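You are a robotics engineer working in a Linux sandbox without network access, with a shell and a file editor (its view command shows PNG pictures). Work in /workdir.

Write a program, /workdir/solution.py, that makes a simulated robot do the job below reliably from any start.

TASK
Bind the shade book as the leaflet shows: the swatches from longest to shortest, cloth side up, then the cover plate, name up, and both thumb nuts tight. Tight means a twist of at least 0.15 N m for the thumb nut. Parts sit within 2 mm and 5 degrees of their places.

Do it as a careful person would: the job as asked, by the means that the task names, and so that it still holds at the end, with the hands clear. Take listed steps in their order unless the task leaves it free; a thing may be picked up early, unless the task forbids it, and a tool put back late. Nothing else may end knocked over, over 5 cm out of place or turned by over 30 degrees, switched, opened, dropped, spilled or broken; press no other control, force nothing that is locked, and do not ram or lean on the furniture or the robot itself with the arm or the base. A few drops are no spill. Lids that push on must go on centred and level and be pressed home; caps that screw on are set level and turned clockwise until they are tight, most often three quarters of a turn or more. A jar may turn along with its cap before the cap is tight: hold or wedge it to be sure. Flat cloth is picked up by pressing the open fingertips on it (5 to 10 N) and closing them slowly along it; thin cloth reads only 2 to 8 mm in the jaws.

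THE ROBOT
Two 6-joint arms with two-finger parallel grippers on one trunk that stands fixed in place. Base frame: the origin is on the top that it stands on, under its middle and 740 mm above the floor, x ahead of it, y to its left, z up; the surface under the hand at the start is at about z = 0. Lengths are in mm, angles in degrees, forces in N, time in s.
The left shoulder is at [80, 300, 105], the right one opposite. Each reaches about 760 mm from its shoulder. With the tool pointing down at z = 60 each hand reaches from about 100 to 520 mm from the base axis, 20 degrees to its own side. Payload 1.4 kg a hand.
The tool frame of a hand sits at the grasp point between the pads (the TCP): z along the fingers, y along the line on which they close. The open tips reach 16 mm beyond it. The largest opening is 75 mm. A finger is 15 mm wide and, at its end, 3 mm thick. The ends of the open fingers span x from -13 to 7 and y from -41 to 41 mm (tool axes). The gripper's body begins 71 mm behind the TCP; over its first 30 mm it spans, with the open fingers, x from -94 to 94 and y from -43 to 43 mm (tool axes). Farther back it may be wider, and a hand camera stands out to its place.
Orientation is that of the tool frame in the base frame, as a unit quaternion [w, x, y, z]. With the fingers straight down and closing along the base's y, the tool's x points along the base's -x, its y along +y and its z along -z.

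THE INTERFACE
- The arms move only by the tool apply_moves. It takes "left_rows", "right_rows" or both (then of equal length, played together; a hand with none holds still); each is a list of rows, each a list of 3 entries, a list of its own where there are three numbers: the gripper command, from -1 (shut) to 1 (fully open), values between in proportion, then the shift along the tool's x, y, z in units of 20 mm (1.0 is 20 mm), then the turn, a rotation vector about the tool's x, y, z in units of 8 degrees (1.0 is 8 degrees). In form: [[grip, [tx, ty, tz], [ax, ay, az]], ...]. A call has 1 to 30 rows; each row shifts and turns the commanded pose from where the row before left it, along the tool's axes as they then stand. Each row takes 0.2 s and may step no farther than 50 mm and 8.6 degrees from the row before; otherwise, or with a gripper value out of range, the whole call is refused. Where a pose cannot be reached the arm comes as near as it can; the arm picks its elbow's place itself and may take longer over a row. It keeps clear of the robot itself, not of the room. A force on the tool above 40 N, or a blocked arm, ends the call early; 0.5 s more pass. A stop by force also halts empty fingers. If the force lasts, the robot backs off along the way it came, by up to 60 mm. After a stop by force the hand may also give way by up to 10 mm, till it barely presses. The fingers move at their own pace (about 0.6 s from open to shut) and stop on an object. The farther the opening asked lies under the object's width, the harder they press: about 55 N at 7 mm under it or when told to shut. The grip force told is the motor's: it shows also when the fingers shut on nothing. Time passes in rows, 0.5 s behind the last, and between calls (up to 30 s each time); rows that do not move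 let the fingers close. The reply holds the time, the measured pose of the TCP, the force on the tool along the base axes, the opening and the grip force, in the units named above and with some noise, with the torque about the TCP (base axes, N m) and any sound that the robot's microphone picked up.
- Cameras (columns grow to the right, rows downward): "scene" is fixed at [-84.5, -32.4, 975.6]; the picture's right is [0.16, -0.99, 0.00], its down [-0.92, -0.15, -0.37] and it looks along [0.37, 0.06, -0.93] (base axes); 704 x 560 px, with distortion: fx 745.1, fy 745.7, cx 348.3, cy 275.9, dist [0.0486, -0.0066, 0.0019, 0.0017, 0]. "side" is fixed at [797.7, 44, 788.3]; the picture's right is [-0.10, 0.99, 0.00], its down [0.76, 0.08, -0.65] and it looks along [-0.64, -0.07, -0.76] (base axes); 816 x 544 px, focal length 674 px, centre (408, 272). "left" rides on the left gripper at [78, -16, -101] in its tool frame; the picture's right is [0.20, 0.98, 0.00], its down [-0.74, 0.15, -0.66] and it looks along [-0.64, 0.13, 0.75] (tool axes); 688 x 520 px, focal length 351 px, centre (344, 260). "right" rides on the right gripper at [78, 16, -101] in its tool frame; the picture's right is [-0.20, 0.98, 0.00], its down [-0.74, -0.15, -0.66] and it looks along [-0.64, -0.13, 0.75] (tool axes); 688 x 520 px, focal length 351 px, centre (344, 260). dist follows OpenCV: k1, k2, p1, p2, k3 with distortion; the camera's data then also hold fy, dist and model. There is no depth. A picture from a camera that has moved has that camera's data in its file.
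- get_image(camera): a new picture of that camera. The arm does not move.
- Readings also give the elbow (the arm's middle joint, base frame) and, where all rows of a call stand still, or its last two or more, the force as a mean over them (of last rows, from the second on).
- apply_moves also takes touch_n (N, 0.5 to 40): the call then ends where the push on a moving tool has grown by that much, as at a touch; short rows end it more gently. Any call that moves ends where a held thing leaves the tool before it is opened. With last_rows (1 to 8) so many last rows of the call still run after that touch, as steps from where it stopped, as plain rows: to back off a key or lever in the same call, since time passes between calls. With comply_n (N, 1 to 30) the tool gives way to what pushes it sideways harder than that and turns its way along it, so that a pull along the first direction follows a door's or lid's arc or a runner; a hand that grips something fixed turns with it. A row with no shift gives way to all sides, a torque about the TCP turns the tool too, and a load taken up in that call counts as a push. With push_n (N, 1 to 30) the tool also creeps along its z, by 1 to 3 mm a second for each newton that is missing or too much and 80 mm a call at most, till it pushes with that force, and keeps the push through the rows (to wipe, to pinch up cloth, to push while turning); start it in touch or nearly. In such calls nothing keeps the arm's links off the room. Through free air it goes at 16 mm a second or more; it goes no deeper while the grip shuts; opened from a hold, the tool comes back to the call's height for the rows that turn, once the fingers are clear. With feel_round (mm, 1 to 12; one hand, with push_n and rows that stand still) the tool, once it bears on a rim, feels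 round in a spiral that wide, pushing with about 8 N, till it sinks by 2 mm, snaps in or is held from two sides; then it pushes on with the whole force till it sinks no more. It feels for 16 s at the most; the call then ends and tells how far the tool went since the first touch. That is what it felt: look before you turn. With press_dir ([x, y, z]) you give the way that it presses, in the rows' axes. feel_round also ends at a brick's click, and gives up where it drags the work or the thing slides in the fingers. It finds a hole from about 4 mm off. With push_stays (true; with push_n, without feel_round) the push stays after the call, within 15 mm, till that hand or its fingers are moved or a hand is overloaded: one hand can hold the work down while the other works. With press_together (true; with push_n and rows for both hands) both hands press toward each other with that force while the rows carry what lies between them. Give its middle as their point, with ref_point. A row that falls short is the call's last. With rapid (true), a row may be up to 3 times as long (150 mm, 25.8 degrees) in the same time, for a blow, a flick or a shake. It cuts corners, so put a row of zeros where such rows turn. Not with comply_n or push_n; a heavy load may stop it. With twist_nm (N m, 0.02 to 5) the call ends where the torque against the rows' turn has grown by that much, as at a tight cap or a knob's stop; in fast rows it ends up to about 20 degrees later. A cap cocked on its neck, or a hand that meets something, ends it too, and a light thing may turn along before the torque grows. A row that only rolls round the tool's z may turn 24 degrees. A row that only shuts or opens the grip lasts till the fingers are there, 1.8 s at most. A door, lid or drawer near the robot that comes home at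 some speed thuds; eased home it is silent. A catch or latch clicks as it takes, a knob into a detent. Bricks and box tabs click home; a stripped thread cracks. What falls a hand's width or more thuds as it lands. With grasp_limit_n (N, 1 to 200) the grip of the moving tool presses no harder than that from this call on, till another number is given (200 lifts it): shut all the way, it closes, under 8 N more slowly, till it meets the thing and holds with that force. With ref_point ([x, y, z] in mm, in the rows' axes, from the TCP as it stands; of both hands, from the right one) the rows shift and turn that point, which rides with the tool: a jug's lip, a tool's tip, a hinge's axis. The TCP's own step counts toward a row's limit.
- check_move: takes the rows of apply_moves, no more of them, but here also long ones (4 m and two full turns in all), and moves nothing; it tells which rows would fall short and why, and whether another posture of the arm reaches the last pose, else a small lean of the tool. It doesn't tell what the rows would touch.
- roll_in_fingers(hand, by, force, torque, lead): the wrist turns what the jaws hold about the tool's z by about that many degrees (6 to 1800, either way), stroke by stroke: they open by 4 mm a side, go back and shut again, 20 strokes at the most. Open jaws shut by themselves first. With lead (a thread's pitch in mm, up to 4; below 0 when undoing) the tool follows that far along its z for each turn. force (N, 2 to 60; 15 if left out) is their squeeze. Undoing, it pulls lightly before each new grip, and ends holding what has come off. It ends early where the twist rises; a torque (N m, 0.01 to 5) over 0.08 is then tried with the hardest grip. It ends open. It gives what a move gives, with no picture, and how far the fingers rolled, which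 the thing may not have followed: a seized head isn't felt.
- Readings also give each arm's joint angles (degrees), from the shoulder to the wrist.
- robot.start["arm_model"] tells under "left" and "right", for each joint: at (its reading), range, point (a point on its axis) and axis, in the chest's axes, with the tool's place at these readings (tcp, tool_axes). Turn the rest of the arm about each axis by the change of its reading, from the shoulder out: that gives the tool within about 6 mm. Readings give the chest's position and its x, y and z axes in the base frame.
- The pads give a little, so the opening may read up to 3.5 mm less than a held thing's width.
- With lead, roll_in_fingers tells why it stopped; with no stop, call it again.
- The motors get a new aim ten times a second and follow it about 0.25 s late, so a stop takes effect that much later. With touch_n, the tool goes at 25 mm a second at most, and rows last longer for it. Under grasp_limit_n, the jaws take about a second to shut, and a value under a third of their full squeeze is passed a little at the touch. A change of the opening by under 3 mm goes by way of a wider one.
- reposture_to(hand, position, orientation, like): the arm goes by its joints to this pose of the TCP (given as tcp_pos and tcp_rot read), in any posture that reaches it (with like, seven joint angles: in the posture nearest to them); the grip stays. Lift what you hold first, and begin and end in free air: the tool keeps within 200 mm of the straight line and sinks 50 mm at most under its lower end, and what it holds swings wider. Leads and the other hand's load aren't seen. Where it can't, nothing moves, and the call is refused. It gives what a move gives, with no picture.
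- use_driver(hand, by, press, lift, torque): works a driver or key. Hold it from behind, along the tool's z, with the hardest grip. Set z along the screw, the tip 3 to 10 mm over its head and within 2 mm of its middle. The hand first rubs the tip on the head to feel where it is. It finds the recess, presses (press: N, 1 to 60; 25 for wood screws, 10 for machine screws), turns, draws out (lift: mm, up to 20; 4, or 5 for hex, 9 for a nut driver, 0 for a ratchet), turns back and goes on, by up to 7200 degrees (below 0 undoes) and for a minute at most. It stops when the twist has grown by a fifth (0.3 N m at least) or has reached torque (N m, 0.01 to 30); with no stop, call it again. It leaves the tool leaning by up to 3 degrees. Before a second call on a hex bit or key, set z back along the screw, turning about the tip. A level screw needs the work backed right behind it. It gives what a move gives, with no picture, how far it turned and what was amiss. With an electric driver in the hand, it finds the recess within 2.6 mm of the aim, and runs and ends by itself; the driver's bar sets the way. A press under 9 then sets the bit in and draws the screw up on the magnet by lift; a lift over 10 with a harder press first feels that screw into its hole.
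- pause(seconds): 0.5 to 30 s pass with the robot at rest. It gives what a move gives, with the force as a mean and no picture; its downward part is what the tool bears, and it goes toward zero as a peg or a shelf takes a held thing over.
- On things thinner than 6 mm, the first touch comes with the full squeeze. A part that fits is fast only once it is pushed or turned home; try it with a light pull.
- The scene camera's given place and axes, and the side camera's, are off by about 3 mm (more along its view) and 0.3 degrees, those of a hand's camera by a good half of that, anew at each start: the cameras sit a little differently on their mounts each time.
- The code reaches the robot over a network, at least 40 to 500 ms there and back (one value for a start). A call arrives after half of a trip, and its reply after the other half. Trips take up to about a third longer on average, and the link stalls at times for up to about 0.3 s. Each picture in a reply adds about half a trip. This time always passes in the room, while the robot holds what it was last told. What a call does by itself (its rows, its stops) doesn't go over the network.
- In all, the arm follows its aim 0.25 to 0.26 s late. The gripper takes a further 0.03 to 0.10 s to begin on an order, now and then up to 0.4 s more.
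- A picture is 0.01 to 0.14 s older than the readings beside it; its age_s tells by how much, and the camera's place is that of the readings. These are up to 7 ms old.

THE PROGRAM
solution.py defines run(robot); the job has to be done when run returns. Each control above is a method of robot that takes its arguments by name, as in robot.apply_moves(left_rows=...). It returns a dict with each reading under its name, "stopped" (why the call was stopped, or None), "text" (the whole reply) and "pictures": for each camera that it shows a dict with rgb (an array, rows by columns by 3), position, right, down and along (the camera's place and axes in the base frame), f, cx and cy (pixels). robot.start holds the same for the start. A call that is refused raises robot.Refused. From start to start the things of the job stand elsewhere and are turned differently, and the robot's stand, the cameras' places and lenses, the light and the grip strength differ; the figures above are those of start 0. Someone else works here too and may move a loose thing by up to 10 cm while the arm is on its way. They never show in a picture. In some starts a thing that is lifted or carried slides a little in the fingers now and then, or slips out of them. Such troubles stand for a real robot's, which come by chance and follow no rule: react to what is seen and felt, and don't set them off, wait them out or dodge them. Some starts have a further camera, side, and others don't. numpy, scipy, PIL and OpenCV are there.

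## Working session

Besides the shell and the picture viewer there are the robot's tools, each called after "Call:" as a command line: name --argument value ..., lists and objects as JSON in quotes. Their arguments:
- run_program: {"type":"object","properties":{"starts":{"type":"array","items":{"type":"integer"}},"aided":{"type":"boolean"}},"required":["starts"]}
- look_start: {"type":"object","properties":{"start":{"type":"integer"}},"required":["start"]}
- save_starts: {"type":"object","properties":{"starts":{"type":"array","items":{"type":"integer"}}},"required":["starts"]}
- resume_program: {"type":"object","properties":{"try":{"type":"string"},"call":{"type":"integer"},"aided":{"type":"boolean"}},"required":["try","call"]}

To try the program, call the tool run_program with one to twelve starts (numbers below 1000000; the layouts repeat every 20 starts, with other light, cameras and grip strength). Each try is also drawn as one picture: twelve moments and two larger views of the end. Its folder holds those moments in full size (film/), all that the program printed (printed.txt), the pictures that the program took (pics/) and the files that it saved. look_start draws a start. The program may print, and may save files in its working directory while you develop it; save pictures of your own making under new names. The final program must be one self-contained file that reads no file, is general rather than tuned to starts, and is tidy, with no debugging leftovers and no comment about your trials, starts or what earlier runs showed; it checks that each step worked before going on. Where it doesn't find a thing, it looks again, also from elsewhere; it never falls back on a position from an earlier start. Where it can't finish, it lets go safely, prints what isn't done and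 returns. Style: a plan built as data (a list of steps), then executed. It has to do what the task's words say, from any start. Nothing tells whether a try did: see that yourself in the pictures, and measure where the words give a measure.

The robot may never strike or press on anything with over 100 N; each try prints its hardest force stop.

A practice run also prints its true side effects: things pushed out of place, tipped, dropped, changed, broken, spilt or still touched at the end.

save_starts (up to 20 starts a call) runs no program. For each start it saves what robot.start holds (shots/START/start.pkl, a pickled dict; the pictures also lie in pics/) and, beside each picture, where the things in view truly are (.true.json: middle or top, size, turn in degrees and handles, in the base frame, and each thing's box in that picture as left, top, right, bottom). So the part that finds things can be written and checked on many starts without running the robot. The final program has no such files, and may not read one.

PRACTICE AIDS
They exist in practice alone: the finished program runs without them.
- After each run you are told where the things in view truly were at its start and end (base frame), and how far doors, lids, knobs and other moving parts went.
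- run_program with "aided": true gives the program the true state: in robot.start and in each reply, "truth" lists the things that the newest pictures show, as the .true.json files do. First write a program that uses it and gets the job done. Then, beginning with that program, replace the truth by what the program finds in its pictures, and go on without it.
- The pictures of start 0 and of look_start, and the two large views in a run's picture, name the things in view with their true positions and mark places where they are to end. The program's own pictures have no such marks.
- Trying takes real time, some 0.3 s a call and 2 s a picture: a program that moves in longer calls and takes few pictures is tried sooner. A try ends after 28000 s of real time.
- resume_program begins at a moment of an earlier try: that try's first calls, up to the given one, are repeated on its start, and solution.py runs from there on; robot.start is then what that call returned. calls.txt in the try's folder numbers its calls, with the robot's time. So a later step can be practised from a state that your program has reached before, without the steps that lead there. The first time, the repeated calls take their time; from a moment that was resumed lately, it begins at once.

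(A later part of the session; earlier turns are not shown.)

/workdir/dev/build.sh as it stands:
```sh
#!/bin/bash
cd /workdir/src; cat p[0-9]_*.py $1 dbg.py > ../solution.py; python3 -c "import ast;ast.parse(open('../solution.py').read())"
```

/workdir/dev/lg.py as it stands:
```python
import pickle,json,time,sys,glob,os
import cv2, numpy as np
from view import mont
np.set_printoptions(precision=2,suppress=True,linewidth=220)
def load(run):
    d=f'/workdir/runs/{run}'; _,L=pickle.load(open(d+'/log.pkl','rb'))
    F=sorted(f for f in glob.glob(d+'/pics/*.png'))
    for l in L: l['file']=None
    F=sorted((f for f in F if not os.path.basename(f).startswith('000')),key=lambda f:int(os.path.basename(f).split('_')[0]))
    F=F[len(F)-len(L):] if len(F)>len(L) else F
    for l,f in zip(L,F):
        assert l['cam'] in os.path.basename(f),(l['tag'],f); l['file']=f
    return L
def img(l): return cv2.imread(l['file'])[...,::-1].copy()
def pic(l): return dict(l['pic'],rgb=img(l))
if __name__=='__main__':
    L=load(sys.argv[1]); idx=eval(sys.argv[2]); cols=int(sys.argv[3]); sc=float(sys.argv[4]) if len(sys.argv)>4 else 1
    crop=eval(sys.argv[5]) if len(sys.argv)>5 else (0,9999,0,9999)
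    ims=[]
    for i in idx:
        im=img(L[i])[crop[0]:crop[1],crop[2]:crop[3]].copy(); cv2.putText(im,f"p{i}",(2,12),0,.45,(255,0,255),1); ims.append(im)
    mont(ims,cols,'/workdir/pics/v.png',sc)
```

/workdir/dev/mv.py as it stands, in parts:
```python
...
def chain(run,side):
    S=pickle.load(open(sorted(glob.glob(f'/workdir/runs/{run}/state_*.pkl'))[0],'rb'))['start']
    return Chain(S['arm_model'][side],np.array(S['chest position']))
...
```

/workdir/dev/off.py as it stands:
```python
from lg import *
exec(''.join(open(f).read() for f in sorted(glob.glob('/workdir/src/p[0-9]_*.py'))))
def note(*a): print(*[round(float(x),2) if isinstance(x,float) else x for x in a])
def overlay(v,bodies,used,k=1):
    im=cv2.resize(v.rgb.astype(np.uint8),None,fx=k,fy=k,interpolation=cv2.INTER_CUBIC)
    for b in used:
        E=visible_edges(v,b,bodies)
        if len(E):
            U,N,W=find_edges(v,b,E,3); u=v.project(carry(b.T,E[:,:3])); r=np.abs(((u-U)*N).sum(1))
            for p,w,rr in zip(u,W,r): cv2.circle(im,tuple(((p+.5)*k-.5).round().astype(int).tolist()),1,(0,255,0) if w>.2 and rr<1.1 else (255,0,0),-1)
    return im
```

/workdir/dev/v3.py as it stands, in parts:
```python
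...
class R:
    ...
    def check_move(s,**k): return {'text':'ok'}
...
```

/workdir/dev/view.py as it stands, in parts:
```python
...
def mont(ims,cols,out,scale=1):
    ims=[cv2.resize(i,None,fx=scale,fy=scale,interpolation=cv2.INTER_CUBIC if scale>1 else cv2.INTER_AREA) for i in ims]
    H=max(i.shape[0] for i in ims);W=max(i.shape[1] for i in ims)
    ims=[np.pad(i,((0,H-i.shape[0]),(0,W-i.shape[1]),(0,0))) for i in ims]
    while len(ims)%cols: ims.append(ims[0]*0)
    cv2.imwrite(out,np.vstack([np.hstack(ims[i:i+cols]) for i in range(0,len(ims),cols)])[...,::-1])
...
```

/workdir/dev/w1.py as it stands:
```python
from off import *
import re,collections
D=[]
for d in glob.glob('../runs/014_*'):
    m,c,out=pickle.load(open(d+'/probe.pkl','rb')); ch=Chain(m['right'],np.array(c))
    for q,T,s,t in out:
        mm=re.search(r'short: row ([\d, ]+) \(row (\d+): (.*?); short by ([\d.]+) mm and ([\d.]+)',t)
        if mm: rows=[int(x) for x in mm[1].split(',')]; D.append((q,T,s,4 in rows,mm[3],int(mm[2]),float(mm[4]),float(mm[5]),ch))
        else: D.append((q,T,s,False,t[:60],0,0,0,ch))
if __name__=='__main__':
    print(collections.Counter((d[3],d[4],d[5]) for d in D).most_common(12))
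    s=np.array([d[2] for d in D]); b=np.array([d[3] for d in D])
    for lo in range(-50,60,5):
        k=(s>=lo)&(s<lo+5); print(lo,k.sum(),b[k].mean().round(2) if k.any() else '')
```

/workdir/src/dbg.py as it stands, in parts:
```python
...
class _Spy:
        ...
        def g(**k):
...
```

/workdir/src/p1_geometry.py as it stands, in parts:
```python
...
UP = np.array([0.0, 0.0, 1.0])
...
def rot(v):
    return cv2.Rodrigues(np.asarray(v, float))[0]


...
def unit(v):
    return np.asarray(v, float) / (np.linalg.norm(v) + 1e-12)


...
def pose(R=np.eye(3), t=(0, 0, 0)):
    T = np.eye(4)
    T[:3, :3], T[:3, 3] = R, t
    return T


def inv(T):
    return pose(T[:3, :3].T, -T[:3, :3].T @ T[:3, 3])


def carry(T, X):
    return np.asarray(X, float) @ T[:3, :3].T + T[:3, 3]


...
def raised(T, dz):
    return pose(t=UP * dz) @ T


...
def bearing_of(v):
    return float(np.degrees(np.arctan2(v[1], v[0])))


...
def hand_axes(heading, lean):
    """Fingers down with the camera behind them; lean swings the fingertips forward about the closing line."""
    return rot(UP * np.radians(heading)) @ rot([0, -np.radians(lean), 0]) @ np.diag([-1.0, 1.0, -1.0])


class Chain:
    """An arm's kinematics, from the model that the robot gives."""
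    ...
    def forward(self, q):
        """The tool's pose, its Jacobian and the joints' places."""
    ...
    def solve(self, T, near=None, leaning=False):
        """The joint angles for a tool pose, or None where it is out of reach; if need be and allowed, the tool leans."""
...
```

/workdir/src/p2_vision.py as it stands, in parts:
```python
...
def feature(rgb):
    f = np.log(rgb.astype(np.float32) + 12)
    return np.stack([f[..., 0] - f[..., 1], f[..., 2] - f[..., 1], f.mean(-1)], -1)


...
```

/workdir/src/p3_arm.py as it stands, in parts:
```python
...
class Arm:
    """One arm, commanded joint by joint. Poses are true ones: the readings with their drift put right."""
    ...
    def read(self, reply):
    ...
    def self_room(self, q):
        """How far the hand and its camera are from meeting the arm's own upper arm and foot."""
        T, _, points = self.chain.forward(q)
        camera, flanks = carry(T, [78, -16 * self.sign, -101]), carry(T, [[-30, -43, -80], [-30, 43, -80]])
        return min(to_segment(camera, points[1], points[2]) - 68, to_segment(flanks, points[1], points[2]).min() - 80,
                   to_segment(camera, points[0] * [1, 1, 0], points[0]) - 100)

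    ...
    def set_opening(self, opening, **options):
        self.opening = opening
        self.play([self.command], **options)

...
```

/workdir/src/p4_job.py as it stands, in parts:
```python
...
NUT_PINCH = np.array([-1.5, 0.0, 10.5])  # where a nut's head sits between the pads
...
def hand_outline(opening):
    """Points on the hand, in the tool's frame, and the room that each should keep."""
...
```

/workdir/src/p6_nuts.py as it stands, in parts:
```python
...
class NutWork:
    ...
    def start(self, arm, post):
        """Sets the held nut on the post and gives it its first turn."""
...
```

```bash
cd /workdir/dev; cat > w3.py <<'E'
from w1 import *
rows=[]
for q,T,s,b,why,r,mm,dg,ch in D:
    pts,_=hand_outline(75); X=carry(T,pts)
    if s>25: rows.append((b,s,*np.degrees(q),np.linalg.norm(T[:2,3]-ch.foot),T[2,3],X[:,2].min(),mm,dg,r))
R=np.array(rows); np.set_printoptions(precision=0)
print(R[R[:,0]>0][:45]); print(R[R[:,0]==0][:15])
E
python3 w3.py
```

```text
[[   1.   38.  109.   14.  127.   84.  119.   98.  127.   34.   -3.   35.   13.    4.]
 [   1.   43. -102.    4.  136.   63.   97.   40.  116.    9.  -20.   33.   12.    4.]
 [   1.   28.   87.   11.  133.   79.  104.   52.   77.   43.    5.   23.    6.    4.]
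 [   1.   43.   73.   -6.  133.   70.   62.  -77.  148.   41.   11.   12.    4.    4.]
 [   1.   37.  -48.   26.  135.   71.   93.   37.   63.   10.  -33.   28.    8.    4.]
 [   1.   40.  -48.    7.  126.   82.   85.  -90.  136.   45.    9.    3.    1.    4.]
 [   1.   26.  121.   -1.  132.   79.  108.  -74.  150.   71.   40.   48.   39.    4.]
 [   1.   38.   71.   24.  125.   85.   86.  -71.  108.   36.   -5.   19.   10.    4.]
 [   1.   31. -100.   21.  134.   75.   91.   37.   69.   26.  -12.   73.   33.    4.]
 [   1.   32.   52.  -17.  147.   54.   52.   25.  165.   56.   21.   16.    2.    4.]
 [   1.   25.   99.  -56.  172.   30.  126.  101.  195.   11.  -27.   36.   10.    4.]
 [   1.   27.  -69.   18.  134.   76.   91.  -43.   80.   32.   -2.   51.    9.    4.]
 [   1.   30.   31.    4.  144.   56.   65.   48.  149.   12.   -5.    7.    1.    4.]
 [   1.   30.  120.   19.  134.   63.  132.  -21.  178.   37.   -2.   52.   39.    4.]
 [   1.   37.  112.  -13.  143.   54.  118.   75.  163.   13.  -10.    8.    1.    4.]
 [   1.   33. -118.  -22.  153.   42.   48.  -83.  185.   10.   -6.   12.    3.    4.]
 [   1.   38.   66.   15.  132.   75.   80.  -51.   92.   23.  -14.   46.   17.    4.]
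 [   1.   28.   73.    6.  134.   76.   62.  -82.  112.   28.  -10.   66.   24.    4.]
 [   1.   32.   89.   17.  126.   81.   93.   25.   99.   51.   24.   29.    7.    4.]
 [   1.   32.   79.  -11.  134.   71.   87.  -63.  134.   52.   28.   15.    7.    4.]
 [   1.   30.  133.    5.  132.   84.  129.   89.  125.   56.   19.    8.    2.    3.]
 [   1.   47.   83.   12.  124.   82.   86.  -74.  134.   45.    8.   17.    9.    4.]
 [   1.   43.  -78.  -11.  139.   58.   97.   50.  145.   20.   -1.    6.    2.    4.]
 [   1.   49.   95.   21.  123.   72.  115.  -28.  172.   39.   23.    9.    6.    4.]
 [   1.   35.  -74.   -0.  131.   75.   89.  -93.  145.   35.    4.   25.    3.    4.]
 [   1.   27. -142.    9.  144.   58.   53.   57.  170.   29.    4.    6.    5.    4.]
 [   1.   32.  -85.   24.  128.   81.   80.  -83.   96.   16.  -25.   60.   15.    4.]
 [   1.   29.  -46.   -4.  137.   73.  122.   65.  119.   42.    5.   25.    8.    4.]
 [   1.   29.   65.   26.  127.   82.   88.   23.   85.   47.    4.   29.    6.    4.]
 [   1.   48.   77.   40.  102.   84.   79.  -13.  188.   17.  -11.   14.    4.    4.]
 [   1.   43.   96.    5.  130.   73.   79.  -80.  137.   25.   -8.   38.   17.    4.]
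 [   1.   50.   97.   16.  123.   74.   98.   29.  134.   32.    2.   34.    8.    4.]
 [   1.   33.   63.   14.  132.   76.   79.   36.  106.   43.   17.   59.    9.    4.]
 [   1.   27.  106.   20.  128.   72.  105.   27.  111.   19.  -13.   43.   14.    4.]
 [   1.   39.   54.   26.  132.   68.   64.   16.  126.   17.  -17.   21.    3.    4.]
 [   1.   31.   56.   11.  130.   79.   85.  -60.  100.   39.    2.   16.    7.    4.]
 [   1.   35.   35.   22.  129.   78.   90.   73.  107.   16.  -24.   17.    4.    4.]
 [   1.   39.  115.   15.  126.   67.  126.  -18.  191.   49.   21.   62.   35.    4.]
 [   1.   35.   76.   -8.  147.   53.  122.  -89.  195.   35.   12.    6.    5.    4.]
 [   1.   29.  -95.  -18.  156.   44.   49.   26.  161.   30.   -6.   11.    8.    4.]
 [   1.   53.  -42.   20.  127.   73.  106.  -39.  140.   30.    5.    8.    1.    4.]
 [   1.   39. -106.   15.  128.   82.   90.   39.   94.   54.   23.   54.   27.    4.]
 [   1.   46.   79.   11.  132.   72.  100.   40.  100.   24.   -9.    8.    1.    4.]
 [   1.   29. -119.    3.  146.   55.   53.   38.  160.   29.    7.   17.   14.    4.]
 [   1.   32. -109.   19.  130.   82.   93.   41.   77.   49.    7.   73.   35.    4.]]
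[[  0.  60. -22.  22. 120.  82.  96.  79. 142.  22. -17.   0.   0.   0.]
 [  0.  39.  -8.  15. 117.  83. 119.  34. 158.  71.  33.   0.   0.   0.]
 [  0.  38. -53.   3. 136.  65.  85. -55. 121.  11. -19.   0.   0.   0.]
 [  0.  36. -40. -11. 137.  63. 103. -77. 175.  46.  26.   0.   0.   0.]
 [  0.  39.  35.  10. 124.  62.  94.   7. 176.  18.  -2.   0.   0.   0.]
 [  0.  71. -23.  32. 116.  84.  86.  60. 151.  26. -16.   0.   0.   0.]
 [  0.  25.  93. -13. 127.  60.  92.  -2. 189.  75.  59.   0.   0.   0.]
 [  0.  43.  51. -31. 144.  49.  71.  27. 181.  67.  37.   0.   0.   0.]
 [  0.  54.  16.   9. 110.  83.  90. -33. 181.  90.  66.   0.   0.   0.]
 [  0.  33. -39.   9. 132.  77.  64. -71. 108.  33.  -6.   0.   0.   0.]
 [  0.  25. -63. -43. 139.  64.  60. -63. 161. 102.  83.   0.   0.   0.]
 [  0.  50. -56.   7. 119.  76.  57.   8. 192.  91.  59.   0.   0.   0.]
 [  0.  47. -63. -18. 147.  42. 124.  53. 189.  16.  -6.   0.   0.   0.]
 [  0.  43.  -9.  27. 115.  72.  97.   1. 172.  11.  -9.   0.   0.   0.]
 [  0.  29.  -2.  31. 122.  74.  69.   2. 137.  16. -17.   0.   0.   0.]]
```

```bash
cd /workdir/dev; cat > w4.py <<'E'
from w1 import *
# where does the fixed obstacle lie? lowest hand points of free vs blocked poses, in the foot's frame
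pts,_=hand_outline(75)
free=np.vstack([carry(d[1],pts)-[*d[8].foot,0] for d in D if not d[3]])
ims=[]
for z0,z1 in ((-10,10),(10,25),(25,40),(40,55),(55,70),(70,90),(90,120),(120,160)):
    im=np.full((300,440,3),255,np.uint8); X=free[(free[:,2]>z0)&(free[:,2]<z1)]
    u=(220-X[:,1]*1.1).astype(int); v=(220-X[:,0]*1.1).astype(int); k=(u>=0)&(u<440)&(v>=0)&(v<300); im[v[k],u[k]]=0
    for r in (50,100): cv2.circle(im,(220,220),int(r*1.1),(255,0,0),1)
    cv2.putText(im,f'{z0}-{z1}',(5,290),0,.6,(0,0,255),1); ims.append(im)
mont(ims,3,'/workdir/pics/v.png',1)
E
python3 w4.py
```

```text
(no output)
```

View /workdir/pics/v.png

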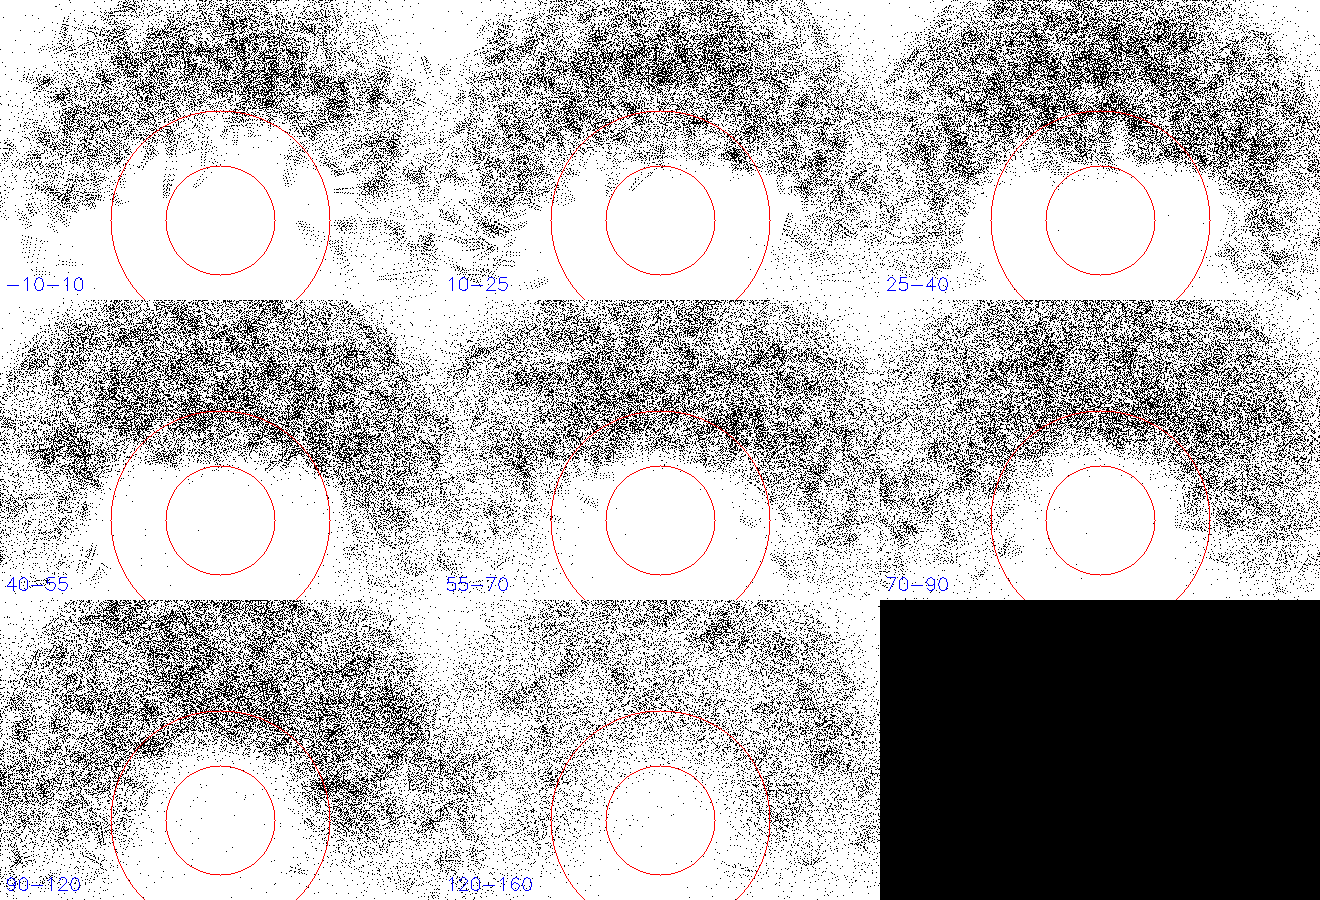

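```bash
cd /workdir/dev; cat > w2.py <<'E'
from w1 import *
from scipy.optimize import least_squares
seen=set(); D=[d for d in D if not (tuple(d[1][:3,3].round(3)) in seen or seen.add(tuple(d[1][:3,3].round(3))))]; print(len(D))
T=np.array([d[1] for d in D]); y=np.array([d[3] for d in D]); P=np.array([d[8].forward(d[0])[2] for d in D]); Q=np.array([d[0] for d in D])
def seg(X,a,b):
    d=(b-a)[:,None]; t=np.clip(((X-a[:,None])*d).sum(-1)/(d*d).sum(-1),0,1); return np.linalg.norm(X-a[:,None]-t[...,None]*d,axis=-1)
def box(Y,h):
    o=np.abs(Y)-h; return np.linalg.norm(np.maximum(o,0),axis=-1)+np.minimum(o.max(-1),0)
def spheres(p):
    S=p[:-NG].reshape(-1,4); return np.vstack([S,S[NC:]*[1,-1,1,1]])
fw=np.stack([np.cos(Q[:,0]),np.sin(Q[:,0]),0*y],1); sd=np.cross(UP,fw); F1=np.stack([fw,sd,UP+0*fw],-1)
up=(P[:,2]-P[:,1]); up/=np.linalg.norm(up,axis=1)[:,None]; F2=np.stack([np.cross(sd,up),sd,up],-1)
def dist(p):
    S=spheres(p); g=p[-NG:]
    X=(T[:,:3,:3]@S[:,:3].T).transpose(0,2,1)+T[:,None,:3,3]
    foot=P[:,0]*[1,1,0]
    d=[box(X-foot[:,None],g[:3]), box((X-P[:,1][:,None])@F1-[g[3],0,g[4]],g[5:8]), box((X-P[:,1][:,None])@F2-[0,0,130],[g[8],g[9],130+g[10]])]
    return np.stack(d,-1)-S[None,:,3:4]
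def score(p,soft=2.):
    d=dist(p).reshape(len(T),-1); m=d.min(1); return m-soft*np.log(np.exp(-(d-m[:,None])/soft).sum(1)) if soft else m
S0=[(78,16,-101,20),(60,16,-120,20),(90,16,-95,10),(-45,0,-120,30), (0,40,14,3),(5,65,-50,5),(-60,65,-50,5),(5,45,-75,10),(-70,45,-75,10),(-30,50,-20,5)]
NC=4; G=[45,105,70,-10,-5,45,40,40,35,38,30]; NG=len(G)
p0=np.r_[np.ravel(S0),G].astype(float); p=p0.copy()
if __name__=='__main__':
  for tau in (6,3,1.5):
    f=lambda p:np.r_[np.sqrt(2*np.logaddexp(0,np.where(y,1,-1)*score(p,tau/2)/tau)),(p-p0)/15]
    p=least_squares(f,p,max_nfev=25,x_scale=10).x
    s=score(p,0); print(tau,((s<0)!=y).mean())
  print(p[:-NG].reshape(-1,4).round(),p[-NG:].round())
  d=dist(p); k=d.reshape(len(T),-1).argmin(1); near=np.abs(s)<10
  print(np.bincount(k[near],minlength=d[0].size).reshape(-1,3))
  for lo in range(-14,16,2):
    k=(s>=lo)&(s<lo+2); print(lo,k.sum(),y[k].mean().round(2) if k.any() else '')
  print('far misses',[round(v) for v in s[(s>14)&y]])
  pickle.dump(p,open('w2.pkl','wb'))
E
time OMP_NUM_THREADS=1 python3 w2.py
```

```text
4400
6 0.048863636363636366
3 0.05090909090909091
1.5 0.05113636363636364
[[  75.   16. -117.   38.]
 [  51.   15. -127.   33.]
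 [ 107.   42. -144.   14.]
 [ -53.   -3. -133.   39.]
 [   3.   43.    5.   22.]
 [  -6.   46.  -52.   34.]
 [ -76.   69.  -20.    5.]
 [   3.   54.  -85.   22.]
 [ -63.   29.  -74.   50.]
 [ -43.   53.   18.    9.]] [ 19.  92.  53. -22. -17.  33.  27.  31.  29.   8.  13.]
[[ 28  52 195]
 [  0  13   1]
 [  4   4  77]
 [  0   0   3]
 [121  15  10]
 [ 41   9  43]
 [  7   1  10]
 [  8  16  18]
 [ 24   3  20]
 [ 27   4   0]
 [137  13  15]
 [ 66  19  40]
 [ 12   2   3]
 [  8  17  25]
 [  9   2  11]
 [ 25   4   0]]
-14 152 0.96
-12 125 0.99
-10 132 0.98
-8 112 0.96
-6 133 0.87
-4 115 0.78
-2 137 0.61
0 125 0.33
2 102 0.26
4 99 0.09
6 112 0.05
8 95 0.06
10 70 0.01
12 87 0.0
14 82 0.01
far misses [19, 44, 21, 25, 45, 18, 22, 35, 15, 19, 44, 21, 26, 28, 25, 52, 22, 36, 40, 27, 38]
real	1m31.676s
user	1m14.079s
sys	0m16.370s
```

```bash
cd /workdir/dev; cat > e10.py <<'E'

def run(robot):
    import pickle
    arm=Arm(robot,'right',robot.start); rng=np.random.default_rng(int(robot.start['right_tcp_pos'][2]*1000)); out=[]
    op=[0,36,36,42][int(rng.integers(4))]
    robot=robot.r
    arm.set_opening(op)
    while len(out)<1000:
        r,az,z=rng.uniform(45,170),rng.uniform(-100,100),rng.uniform(12,30) if rng.random()<.6 else rng.uniform(30,110)
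        d=rng.uniform(0,2*np.pi); R=rot(np.array([np.cos(d),np.sin(d),0])*np.radians(50*np.sqrt(rng.random())))@hand_axes(az+rng.uniform(-135,135),0)
        T=pose(R,(*(arm.chain.foot+r*np.array([np.cos(np.radians(az)),np.sin(np.radians(az))])),z))
        if T[0,3]<85 and abs(T[1,3]+300)<100: continue
        q=arm.chain.solve(T)
        if q is None or q[2]<np.radians(45): continue
        s=arm.self_room(q)
        if s<-25: continue
        path=[arm.joints+(q-arm.joints)*k for k in (.25,.5,.75,1)]
        try: t=robot.check_move(right_rows=arm.rows(path,False))['text']
        except robot.Refused as e: t='REF '+str(e)
        out.append((q,T,op,t))
    print(op)
    pickle.dump((robot.start['arm_model'],robot.start['chest position'],out),open('probe.pkl','wb'))
E
./build.sh ../dev/e10.py
```

```text
(no output)
```

Call:
run_program --starts '[4,24,44,13]' --aided true

```text
start 4: the program ran to its end; ended at 225 s after 1001 calls; force stops 0; side effects: none; picture: runs/015_start4/film.png
truly, at the start (base frame, mm): blue swatch middle [337.0, -210.0, 22.0], turned -90.0 degrees; red swatch middle [348.0, 260.0, 22.0], turned -90.0 degrees; green swatch middle [359.0, 80.0, 22.0], turned -90.0 degrees; black swatch middle [405.0, 170.0, 22.0], turned -90.0 degrees; yellow swatch middle [416.0, -120.0, 22.0], turned -90.0 degrees; pink swatch middle [256.0, -120.0, 22.0], turned -90.0 degrees; teal swatch middle [247.0, 170.0, 22.0], turned -90.0 degrees; cover plate middle [424.0, -300.0, 22.0], turned -90.0 degrees; thumb nut middle [182.0, -365.0, 7.0], turned -58.0 degrees; thumb nut middle [279.0, -370.0, 7.0], turned -141.0 degrees; shade book back middle [335.0, -20.0, 34.0], turned -90.0 degrees; shade book board middle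 [340.0, -20.0, 10.0], turned -90.0 degrees; shade book leaflet middle [623.0, -19.0, 133.0], turned -90.0 degrees
truly, at the end (base frame, mm): blue swatch middle [337.0, -210.0, 22.0], turned -90.0 degrees; red swatch middle [348.0, 260.0, 22.0], turned -90.0 degrees; green swatch middle [359.0, 80.0, 22.0], turned -90.0 degrees; black swatch middle [405.0, 170.0, 22.0], turned -90.0 degrees; yellow swatch middle [416.0, -120.0, 22.0], turned -90.0 degrees; pink swatch middle [256.0, -120.0, 22.0], turned -90.0 degrees; teal swatch middle [247.0, 170.0, 22.0], turned -90.0 degrees; cover plate middle [424.0, -300.0, 22.0], turned -90.0 degrees; thumb nut middle [182.0, -365.0, 7.0], turned -58.0 degrees; thumb nut middle [279.0, -370.0, 7.0], turned -141.0 degrees; shade book back middle [335.0, -20.0, 34.0], turned -90.0 degrees; shade book board middle [340.0, -20.0, 10.0], turned -90.0 degrees; shade book leaflet middle [623.0, -19.0, 133.0], turned -90.0 degrees
36

start 24: the program ran to its end; ended at 176 s after 1001 calls; force stops 0; side effects: none; picture: runs/015_start24/film.png
truly, at the start (base frame, mm): blue swatch middle [337.0, -210.0, 22.0], turned -90.0 degrees; red swatch middle [348.0, 260.0, 22.0], turned -90.0 degrees; green swatch middle [359.0, 80.0, 22.0], turned -90.0 degrees; black swatch middle [405.0, 170.0, 22.0], turned -90.0 degrees; yellow swatch middle [416.0, -120.0, 22.0], turned -90.0 degrees; pink swatch middle [256.0, -120.0, 22.0], turned -90.0 degrees; teal swatch middle [247.0, 170.0, 22.0], turned -90.0 degrees; cover plate middle [424.0, -300.0, 22.0], turned -90.0 degrees; thumb nut middle [182.0, -365.0, 7.0], turned -58.0 degrees; thumb nut middle [279.0, -370.0, 7.0], turned -141.0 degrees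; shade book back middle [335.0, -20.0, 34.0], turned -90.0 degrees; shade book board middle [340.0, -20.0, 10.0], turned -90.0 degrees; shade book leaflet middle [623.0, -19.0, 133.0], turned -90.0 degrees
truly, at the end (base frame, mm): blue swatch middle [337.0, -210.0, 22.0], turned -90.0 degrees; red swatch middle [348.0, 260.0, 22.0], turned -90.0 degrees; green swatch middle [359.0, 80.0, 22.0], turned -90.0 degrees; black swatch middle [405.0, 170.0, 22.0], turned -90.0 degrees; yellow swatch middle [416.0, -120.0, 22.0], turned -90.0 degrees; pink swatch middle [256.0, -120.0, 22.0], turned -90.0 degrees; teal swatch middle [247.0, 170.0, 22.0], turned -90.0 degrees; cover plate middle [424.0, -300.0, 22.0], turned -90.0 degrees; thumb nut middle [182.0, -365.0, 7.0], turned -58.0 degrees; thumb nut middle [279.0, -370.0, 7.0], turned -141.0 degrees; shade book back middle [335.0, -20.0, 34.0], turned -90.0 degrees; shade book board middle [340.0, -20.0, 10.0], turned -90.0 degrees; shade book leaflet middle [623.0, -19.0, 133.0], turned -90.0 degrees
36

start 44: the program ran to its end; ended at 319 s after 1001 calls; force stops 0; side effects: none; picture: runs/015_start44/film.png
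truly, at the start (base frame, mm): blue swatch middle [337.0, -210.0, 22.0], turned -90.0 degrees; red swatch middle [348.0, 260.0, 22.0], turned -90.0 degrees; green swatch middle [359.0, 80.0, 22.0], turned -90.0 degrees; black swatch middle [405.0, 170.0, 22.0], turned -90.0 degrees; yellow swatch middle [416.0, -120.0, 22.0], turned -90.0 degrees; pink swatch middle [256.0, -120.0, 22.0], turned -90.0 degrees; teal swatch middle [247.0, 170.0, 22.0], turned -90.0 degrees; cover plate middle [424.0, -300.0, 22.0], turned -90.0 degrees; thumb nut middle [182.0, -365.0, 7.0], turned -58.0 degrees; thumb nut middle [279.0, -370.0, 7.0], turned -141.0 degrees; shade book back middle [335.0, -20.0, 34.0], turned -90.0 degrees; shade book board middle [340.0, -20.0, 10.0], turned -90.0 degrees; shade book leaflet middle [623.0, -19.0, 133.0], turned -90.0 degrees
truly, at the end (base frame, mm): blue swatch middle [337.0, -210.0, 22.0], turned -90.0 degrees; red swatch middle [348.0, 260.0, 22.0], turned -90.0 degrees; green swatch middle [359.0, 80.0, 22.0], turned -90.0 degrees; black swatch middle [405.0, 170.0, 22.0], turned -90.0 degrees; yellow swatch middle [416.0, -120.0, 22.0], turned -90.0 degrees; pink swatch middle [256.0, -120.0, 22.0], turned -90.0 degrees; teal swatch middle [247.0, 170.0, 22.0], turned -90.0 degrees; cover plate middle [424.0, -300.0, 22.0], turned -90.0 degrees; thumb nut middle [182.0, -365.0, 7.0], turned -58.0 degrees; thumb nut middle [279.0, -370.0, 7.0], turned -141.0 degrees; shade book back middle [335.0, -20.0, 34.0], turned -90.0 degrees; shade book board middle [340.0, -20.0, 10.0], turned -90.0 degrees; shade book leaflet middle [623.0, -19.0, 133.0], turned -90.0 degrees
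36

start 13: the program ran to its end; ended at 74 s after 1001 calls; force stops 0; side effects: none; picture: runs/015_start13/film.png
truly, at the start (base frame, mm): blue swatch middle [337.0, -210.0, 22.0], turned -90.0 degrees; red swatch middle [348.0, 260.0, 22.0], turned -90.0 degrees; green swatch middle [359.0, 80.0, 22.0], turned -90.0 degrees; black swatch middle [405.0, 170.0, 22.0], turned -90.0 degrees; yellow swatch middle [416.0, -120.0, 22.0], turned -90.0 degrees; pink swatch middle [256.0, -120.0, 22.0], turned -90.0 degrees; teal swatch middle [247.0, 170.0, 22.0], turned -90.0 degrees; cover plate middle [424.0, -300.0, 22.0], turned -90.0 degrees; thumb nut middle [148.0, -163.0, 7.0], turned 9.0 degrees; thumb nut middle [137.0, -314.0, 7.0], turned 147.0 degrees; shade book back middle [335.0, -20.0, 34.0], turned -90.0 degrees; shade book board middle [340.0, -20.0, 10.0], turned -90.0 degrees; shade book leaflet middle [615.0, -39.0, 133.0], turned -91.0 degrees
truly, at the end (base frame, mm): blue swatch middle [337.0, -210.0, 22.0], turned -90.0 degrees; red swatch middle [348.0, 260.0, 22.0], turned -90.0 degrees; green swatch middle [359.0, 80.0, 22.0], turned -90.0 degrees; black swatch middle [405.0, 170.0, 22.0], turned -90.0 degrees; yellow swatch middle [416.0, -120.0, 22.0], turned -90.0 degrees; pink swatch middle [256.0, -120.0, 22.0], turned -90.0 degrees; teal swatch middle [247.0, 170.0, 22.0], turned -90.0 degrees; cover plate middle [424.0, -300.0, 22.0], turned -90.0 degrees; thumb nut middle [148.0, -163.0, 7.0], turned 9.0 degrees; thumb nut middle [137.0, -314.0, 7.0], turned 147.0 degrees; shade book back middle [335.0, -20.0, 34.0], turned -90.0 degrees; shade book board middle [340.0, -20.0, 10.0], turned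 -90.0 degrees; shade book leaflet middle [615.0, -39.0, 133.0], turned -91.0 degrees
36
```

```bash
cd /workdir/dev; sed -i "s#glob.glob('../runs/014_\*')#glob.glob('../runs/01[45]_*')#; s#for q,T,s,t in out:#for q,T,s,t in out:\n        s=75 if '014' in d else s#" w1.py
cat > w2.py <<'E'
from w1 import *
from scipy.optimize import least_squares
T=np.array([d[1] for d in D]); y=np.array([d[3] for d in D]); P=np.array([d[8].forward(d[0])[2] for d in D]); Q=np.array([d[0] for d in D]); O=np.array([d[2] for d in D])
def box(Y,h):
    o=np.abs(Y)-h; return np.linalg.norm(np.maximum(o,0),axis=-1)+np.minimum(o.max(-1),0)
fw=np.stack([np.cos(Q[:,0]),np.sin(Q[:,0]),0*y],1); sd=np.cross(UP,fw); F1=np.stack([fw,sd,UP+0*fw],-1)
up=(P[:,2]-P[:,1]); up/=np.linalg.norm(up,axis=1)[:,None]; F2=np.stack([np.cross(sd,up),sd,up],-1)
def dist(p,follow=1.):
    S=p[:-NG].reshape(-1,4); g=p[-NG:]
    L=S[None,:,:3]+np.zeros((len(T),1,1)); L[:,NC:NC+NF,1]+=(O[:,None]-75)/2*follow; L=np.concatenate([L,L[:,NC:]*[1,-1,1]],1); r=np.r_[S[:,3],S[NC:,3]]
    X=L@T[:,:3,:3].transpose(0,2,1)+T[:,None,:3,3]
    foot=P[:,0]*[1,1,0]
    d=[box(X-foot[:,None],g[:3]), box((X-P[:,1][:,None])@F1-[g[3],0,g[4]],g[5:8]), box((X-P[:,1][:,None])@F2-[0,0,130],[g[8],g[9],143])]
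    return np.stack(d,-1)-r[None,:,None]
def score(p,soft=2.,f=1):
    d=dist(p,f).reshape(len(T),-1); m=d.min(1); return m-soft*np.log(np.exp(-(d-m[:,None])/soft).sum(1)) if soft else m
S0=[(75,16,-117,38),(107,42,-144,14), (3,43,5,22),(-6,46,-52,34),(-43,53,18,9),(-76,69,-20,5), (3,54,-85,22),(-63,29,-74,50)]
NC=2; NF=4; G=[19,92,53,-22,-17,33,27,31,29,8]; NG=len(G)
p0=np.r_[np.ravel(S0),G].astype(float); p=p0.copy()
if __name__=='__main__':
  for f in (0,1):
    s=score(p,0,f); print(f,[((s<0)!=y)[O==o].mean() for o in (36,75)])
  for tau in (3,1.5):
    f=lambda p:np.r_[np.sqrt(2*np.logaddexp(0,np.clip(np.where(y,1,-1)*score(p,tau/2)/tau,-99,5))),(p-p0)/10]
    p=least_squares(f,p,max_nfev=20,x_scale=10).x
    s=score(p,0); print(tau,[((s<0)!=y)[O==o].mean() for o in (36,75)])
  print(p[:-NG].reshape(-1,4).round(),p[-NG:].round())
  d=dist(p); k=d.reshape(len(T),-1).argmin(1); near=np.abs(s)<10
  print(np.bincount(k[near],minlength=d[0].size).reshape(-1,3))
  for lo in range(-14,16,2):
    k=(s>=lo)&(s<lo+2); print(lo,k.sum(),y[k].mean().round(2) if k.any() else '')
  for i in np.where((s>14)&y)[0][:20]: print(round(s[i]),np.degrees(Q[i]).round(),T[i,:3,3].round(),D[i][5:8])
  pickle.dump(p,open('w2.pkl','wb'))
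E
time OMP_NUM_THREADS=1 python3 w2.py
```

```text
0 [np.float64(0.1665), np.float64(0.053863636363636364)]
1 [np.float64(0.109), np.float64(0.053863636363636364)]
3 [np.float64(0.073), np.float64(0.05863636363636364)]
1.5 [np.float64(0.069), np.float64(0.053181818181818184)]
[[  79.   18. -115.   53.]
 [ 115.   36. -151.   18.]
 [  -1.   37.   -1.   44.]
 [ -10.   41.  -58.   58.]
 [ -31.   44.    7.   30.]
 [ -65.   61.  -36.   31.]
 [  -4.   39. -104.   27.]
 [ -72.    5.  -84.   77.]] [  4.  80.  41. -25.  -7.  30.  13.  13.  10.   0.]
[[ 64 179 425]
 [  2   1  18]
 [230  28   9]
 [ 91  63  69]
 [ 53   2   0]
 [ 34  11  17]
 [  0   7  13]
 [ 22   5  21]
 [261  18  20]
 [131  96 104]
 [ 47   2   0]
 [ 21   8  11]
 [  0  18  16]
 [ 19   7  19]]
-14 203 0.97
-12 248 0.98
-10 236 0.98
-8 198 0.94
-6 222 0.89
-4 244 0.77
-2 235 0.57
0 242 0.43
2 201 0.22
4 181 0.16
6 196 0.07
8 207 0.06
10 189 0.06
12 173 0.03
14 181 0.04
22 [ 95.  21. 123.  72. 115. -28.] [ 137. -146.   39.] (4, 9.0, 6.0)
52 [ 77.  40. 102.  84.  79. -13.] [  80. -113.   17.] (4, 14.0, 4.0)
34 [115.  15. 126.  67. 126. -18.] [  91. -112.   49.] (4, 62.0, 35.0)
18 [104.  -4. 135.  68. 135. -19.] [ 153. -147.   96.] (4, 12.0, 10.0)
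36 [113. -12. 138.  56. 132. -30.] [ 118. -110.   85.] (4, 29.0, 18.0)
20 [107.  15. 119.  81. 112.  68.] [  40. -150.   44.] (4, 32.0, 8.0)
15 [129. -11. 146.  51. 107. -63.] [  36. -136.   15.] (4, 81.0, 47.0)
36 [100.  -2. 134.  55.  85. -32.] [  39. -133.   13.] (4, 12.0, 4.0)
34 [119.  18. 117.  85. 108. -32.] [  52. -137.   76.] (4, 63.0, 35.0)
15 [ 56. -43. 171.  38. 131. -56.] [ 223. -304.   19.] (4, 4.0, 2.0)
22 [109.   4. 129.  72. 130.  31.] [ 100. -145.   64.] (4, 26.0, 13.0)
32 [ 93.   8. 125.  68.  78. -51.] [  48. -135.   26.] (4, 15.0, 5.0)
17 [ 109.    3.  131.   73.   85. -111.] [  35. -147.   17.] (4, 47.0, 25.0)
39 [ 98.  26. 112.  81.  78. -53.] [  37. -132.   26.] (4, 68.0, 25.0)
24 [114.   8. 131.  62. 107.  19.] [  35. -157.   17.] (4, 66.0, 20.0)
27 [112.   7. 131.  59. 107.  11.] [  40. -142.   13.] (4, 63.0, 19.0)
35 [ 99.  31. 112.  80.  92.   7.] [  36. -145.   26.] (4, 52.0, 15.0)
21 [ 97.  20. 122.  72. 108.  33.] [  71. -156.   20.] (4, 15.0, 4.0)
32 [100.  23. 117.  75.  83. -52.] [  46. -135.   16.] (4, 55.0, 22.0)
20 [107.  15. 119.  81. 112.  68.] [  40. -150.   44.] (4, 32.0, 8.0)
real	1m28.823s
user	1m12.261s
sys	0m14.869s
```

```bash
cd /workdir/dev; python3 - <<'E'
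s=open('w2.py').read()
s=s.replace("[g[8],g[9],143])]","[g[8],g[9],143]), box(X,[g[10],g[10],900])]").replace("/2*follow","/2*g[11]/20").replace("31,29,8]","31,29,8,40,18]").replace("reshape(-1,3))","reshape(-1,4))").replace("(p-p0)/10]","(p-p0)/5]")
open('w2.py','w').write(s)
E
time OMP_NUM_THREADS=1 python3 w2.py
```

```text
0 [np.float64(0.111), np.float64(0.05840909090909091)]
1 [np.float64(0.111), np.float64(0.05840909090909091)]
3 [np.float64(0.06725), np.float64(0.0575)]
1.5 [np.float64(0.0635), np.float64(0.057045454545454545)]
[[  74.   17. -116.   46.]
 [ 106.   41. -142.   10.]
 [  -2.   38.    0.   35.]
 [  -9.   44.  -58.   47.]
 [ -36.   49.    9.   17.]
 [ -66.   64.  -31.   18.]
 [   4.   46.  -94.   22.]
 [ -62.   18.  -91.   59.]] [ 12.  85.  48. -22. -14.  33.  18.  25.  21.   2.  25.  22.]
[[ 67 163 474   9]
 [  0   1   9   5]
 [206  33  10   0]
 [ 98  44  74   0]
 [ 47   7   2   0]
 [ 40  12  17   5]
 [  0  23  18   0]
 [ 19   8  20  41]
 [265  28  23   0]
 [127  64 113   2]
 [ 46   3   0   0]
 [ 19   9   9   0]
 [  0  25  23   0]
 [ 18  16  28  39]]
-14 248 0.97
-12 242 0.99
-10 231 0.95
-8 244 0.93
-6 243 0.88
-4 257 0.75
-2 226 0.57
0 245 0.42
2 230 0.31
4 201 0.12
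6 226 0.06
8 206 0.05
10 162 0.02
12 197 0.05
14 187 0.04
15 [104.  -4. 135.  68. 135. -19.] [ 153. -147.   96.] (4, 12.0, 10.0)
16 [ 76.  -8. 147.  53. 122. -89.] [ 217. -184.   35.] (4, 6.0, 5.0)
15 [129. -11. 146.  51. 107. -63.] [  36. -136.   15.] (4, 81.0, 47.0)
17 [ 109.    3.  131.   73.   85. -111.] [  35. -147.   17.] (4, 47.0, 25.0)
15 [129. -11. 146.  51. 107. -63.] [  36. -136.   15.] (4, 80.0, 47.0)
17 [ 109.    3.  131.   73.   85. -111.] [  35. -147.   17.] (4, 46.0, 25.0)
15 [104.  -4. 135.  68. 135. -19.] [ 154. -147.   96.] (4, 12.0, 10.0)
16 [ 76.  -8. 147.  53. 122. -89.] [ 218. -184.   35.] (4, 6.0, 5.0)
15 [150.  15. 144.  53. 129. -45.] [  33. -136.   14.] (3, 62.0, 32.0)
15 [116.  23. 130.  69. 115. -57.] [  96. -136.   17.] (4, 51.0, 40.0)
14 [103.  -7. 136.  66. 108. -93.] [ 114. -122.   48.] (4, 14.0, 10.0)
22 [123. -16. 147.  49. 132.  43.] [  58. -133.   28.] (4, 56.0, 19.0)
31 [127.  -8. 126.  84. 103. -57.] [  47. -160.  104.] (4, 55.0, 38.0)
15 [-68. -24. 142.  74.  60.  81.] [ 213. -353.   94.] (4, 4.0, 4.0)
19 [ 95.  13. 123.  80. 124.  91.] [ 102. -140.   37.] (4, 6.0, 2.0)
real	1m33.031s
user	1m18.689s
sys	0m13.348s
```

```bash
cd /workdir/dev; cat > w5.py <<'E'
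from off import *
st=pickle.load(open('../shots/4/start.pkl','rb')); ch=Chain(st['arm_model']['right'],np.array(st['chest position']))
def box(Y,h):
    o=np.abs(Y)-h; return np.linalg.norm(np.maximum(o,0),axis=-1)+np.minimum(o.max(-1),0)
def sroom(q,o):
    T,_,P=ch.forward(q)
    S=np.array([(74,17,-116,46)]+[(x,s*y,z,r) for s in(-1,1) for x,y,z,r in((-2,o/2+.5,0,35),(-9,o/2+6.5,-58,47),(-36,o/2+11.5,9,17),(-66,o/2+26.5,-31,18),(4,46,-94,22),(-62,18,-91,59))])
    X=carry(T,S[:,:3]); F1=rot(UP*q[0]); up=unit(P[2]-P[1]); F2=np.c_[np.cross(F1[:,1],up),F1[:,1],up]
    d=[box(X-P[0]*[1,1,0],[12,85,48]),box((X-P[1])@F1-[-22,0,-14],[33,18,25]),box((X-P[1])@F2-[0,0,130],[21,2,143]),box(X,[35,35,900])]
    return (np.array(d)-S[:,3]).min()
pts,mar=hand_outline(38)
for p in [(137,-314),(151,-304),(146,-322),(132,-217),(120,-300),(110,-300),(102,-375),(110,-350)]:
    res=[]
    az=bearing_of(np.array(p)-ch.foot)
    for tilt in (0,-10,10,-20,20,-30,30):
      for h in range(-135,136,15):
        for lean in range(-40,41,10):
            R=rot(UP*np.radians(az+h))@rot([np.radians(tilt),0,0])@hand_axes(0,lean)
            T=pose(R,np.array([*p,9])-R@NUT_PINCH); T=raised(T,max(0,-(carry(T,pts)[:,2]-mar).min()))
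            if (inv(T)@[*p,9,1])[2]>14: continue
            q=ch.solve(T)
            if q is not None: res.append((round(sroom(q,36)),tilt,h,lean))
    res.sort(reverse=True); print(p,[next((r for r in res if abs(r[1])==t),None) for t in (0,10,20,30)])
E
time python3 w5.py
```

```text
(137, -314) [(15, 0, -45, -40), (24, -10, -30, -40), (27, -20, -15, -30), None]
(151, -304) [(29, 0, -60, -40), (35, -10, -30, -40), (35, -20, -15, -30), None]
(146, -322) [(23, 0, -45, -40), (32, -10, -30, -40), (34, -20, -15, -30), None]
(132, -217) [(33, 0, -45, -40), (33, -10, -45, -40), (32, -20, -45, -30), None]
(120, -300) [(2, 0, -45, -40), (11, -10, -30, -40), (14, -20, -15, -30), None]
(110, -300) [(-5, 0, -45, -40), (3, -10, -15, -40), (8, -20, 0, -30), None]
(102, -375) [(-3, 0, 60, -10), (2, 10, 60, -40), (1, 20, 60, -30), None]
(110, -350) [(-6, 0, 0, -40), (3, 10, 60, -30), (9, 20, 45, -30), None]
real	0m31.317s
user	0m30.877s
sys	0m0.161s
```

```bash
cd /workdir/dev; cat > w6.py <<'E'
from off import *
for run,i,pts in (('013_start41',47,[(343,200),(328,190),(360,192),(345,158),(330,300),(420,250),(250,30)]),('013_start47',39,[(340,190),(325,178),(357,180),(340,148),(250,120),(400,90),(640,85)]),('013_start42',52,[(345,250),(330,243),(345,215),(500,230),(600,230)]),('013_start41',46,[(345,252),(330,240),(345,212)])):
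    l=load(run)[i]; im=img(l)
    for u,v in pts: c=im[v-1:v+2,u-1:u+2].mean((0,1)); print(run,i,(u,v),c.round(),feature(c))
E
python3 w6.py
```

```text
013_start41 47 (343, 200) [255. 255. 225.] [-0.   -0.12  5.55]
013_start41 47 (328, 190) [255. 255. 248.] [ 0.   -0.02  5.58]
013_start41 47 (360, 192) [254. 255. 171.] [-0.   -0.38  5.46]
013_start41 47 (345, 158) [183. 126.  33.] [ 0.35 -1.12  4.67]
013_start41 47 (330, 300) [255. 237. 190.] [ 0.07 -0.21  5.47]
013_start41 47 (420, 250) [58. 53. 46.] [ 0.08 -0.12  4.16]
013_start41 47 (250, 30) [202. 175. 129.] [ 0.14 -0.28  5.18]
013_start47 39 (340, 190) [243. 245. 149.] [-0.01 -0.47  5.39]
013_start47 39 (325, 178) [243. 230. 106.] [ 0.06 -0.71  5.27]
013_start47 39 (357, 180) [243. 245. 152.] [-0.01 -0.45  5.4 ]
013_start47 39 (340, 148) [127.  82.  12.] [ 0.39 -1.37  4.22]
013_start47 39 (250, 120) [213. 197. 150.] [ 0.07 -0.25  5.28]
013_start47 39 (400, 90) [221. 182. 115.] [ 0.18 -0.43  5.19]
013_start47 39 (640, 85) [241. 229. 198.] [ 0.05 -0.14  5.46]
013_start42 52 (345, 250) [244. 209. 100.] [ 0.15 -0.68  5.22]
013_start42 52 (330, 243) [214. 175.  75.] [ 0.19 -0.76  5.04]
013_start42 52 (345, 215) [95. 66. 15.] [ 0.31 -1.08  4.11]
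013_start42 52 (500, 230) [226. 210. 174.] [ 0.07 -0.18  5.37]
013_start42 52 (600, 230) [220. 200. 163.] [ 0.09 -0.19  5.32]
013_start41 46 (345, 252) [255. 232. 105.] [ 0.09 -0.74  5.28]
013_start41 46 (330, 240) [236. 189.  68.] [ 0.21 -0.93  5.07]
013_start41 46 (345, 212) [186. 130.  33.] [ 0.34 -1.16  4.68]
```

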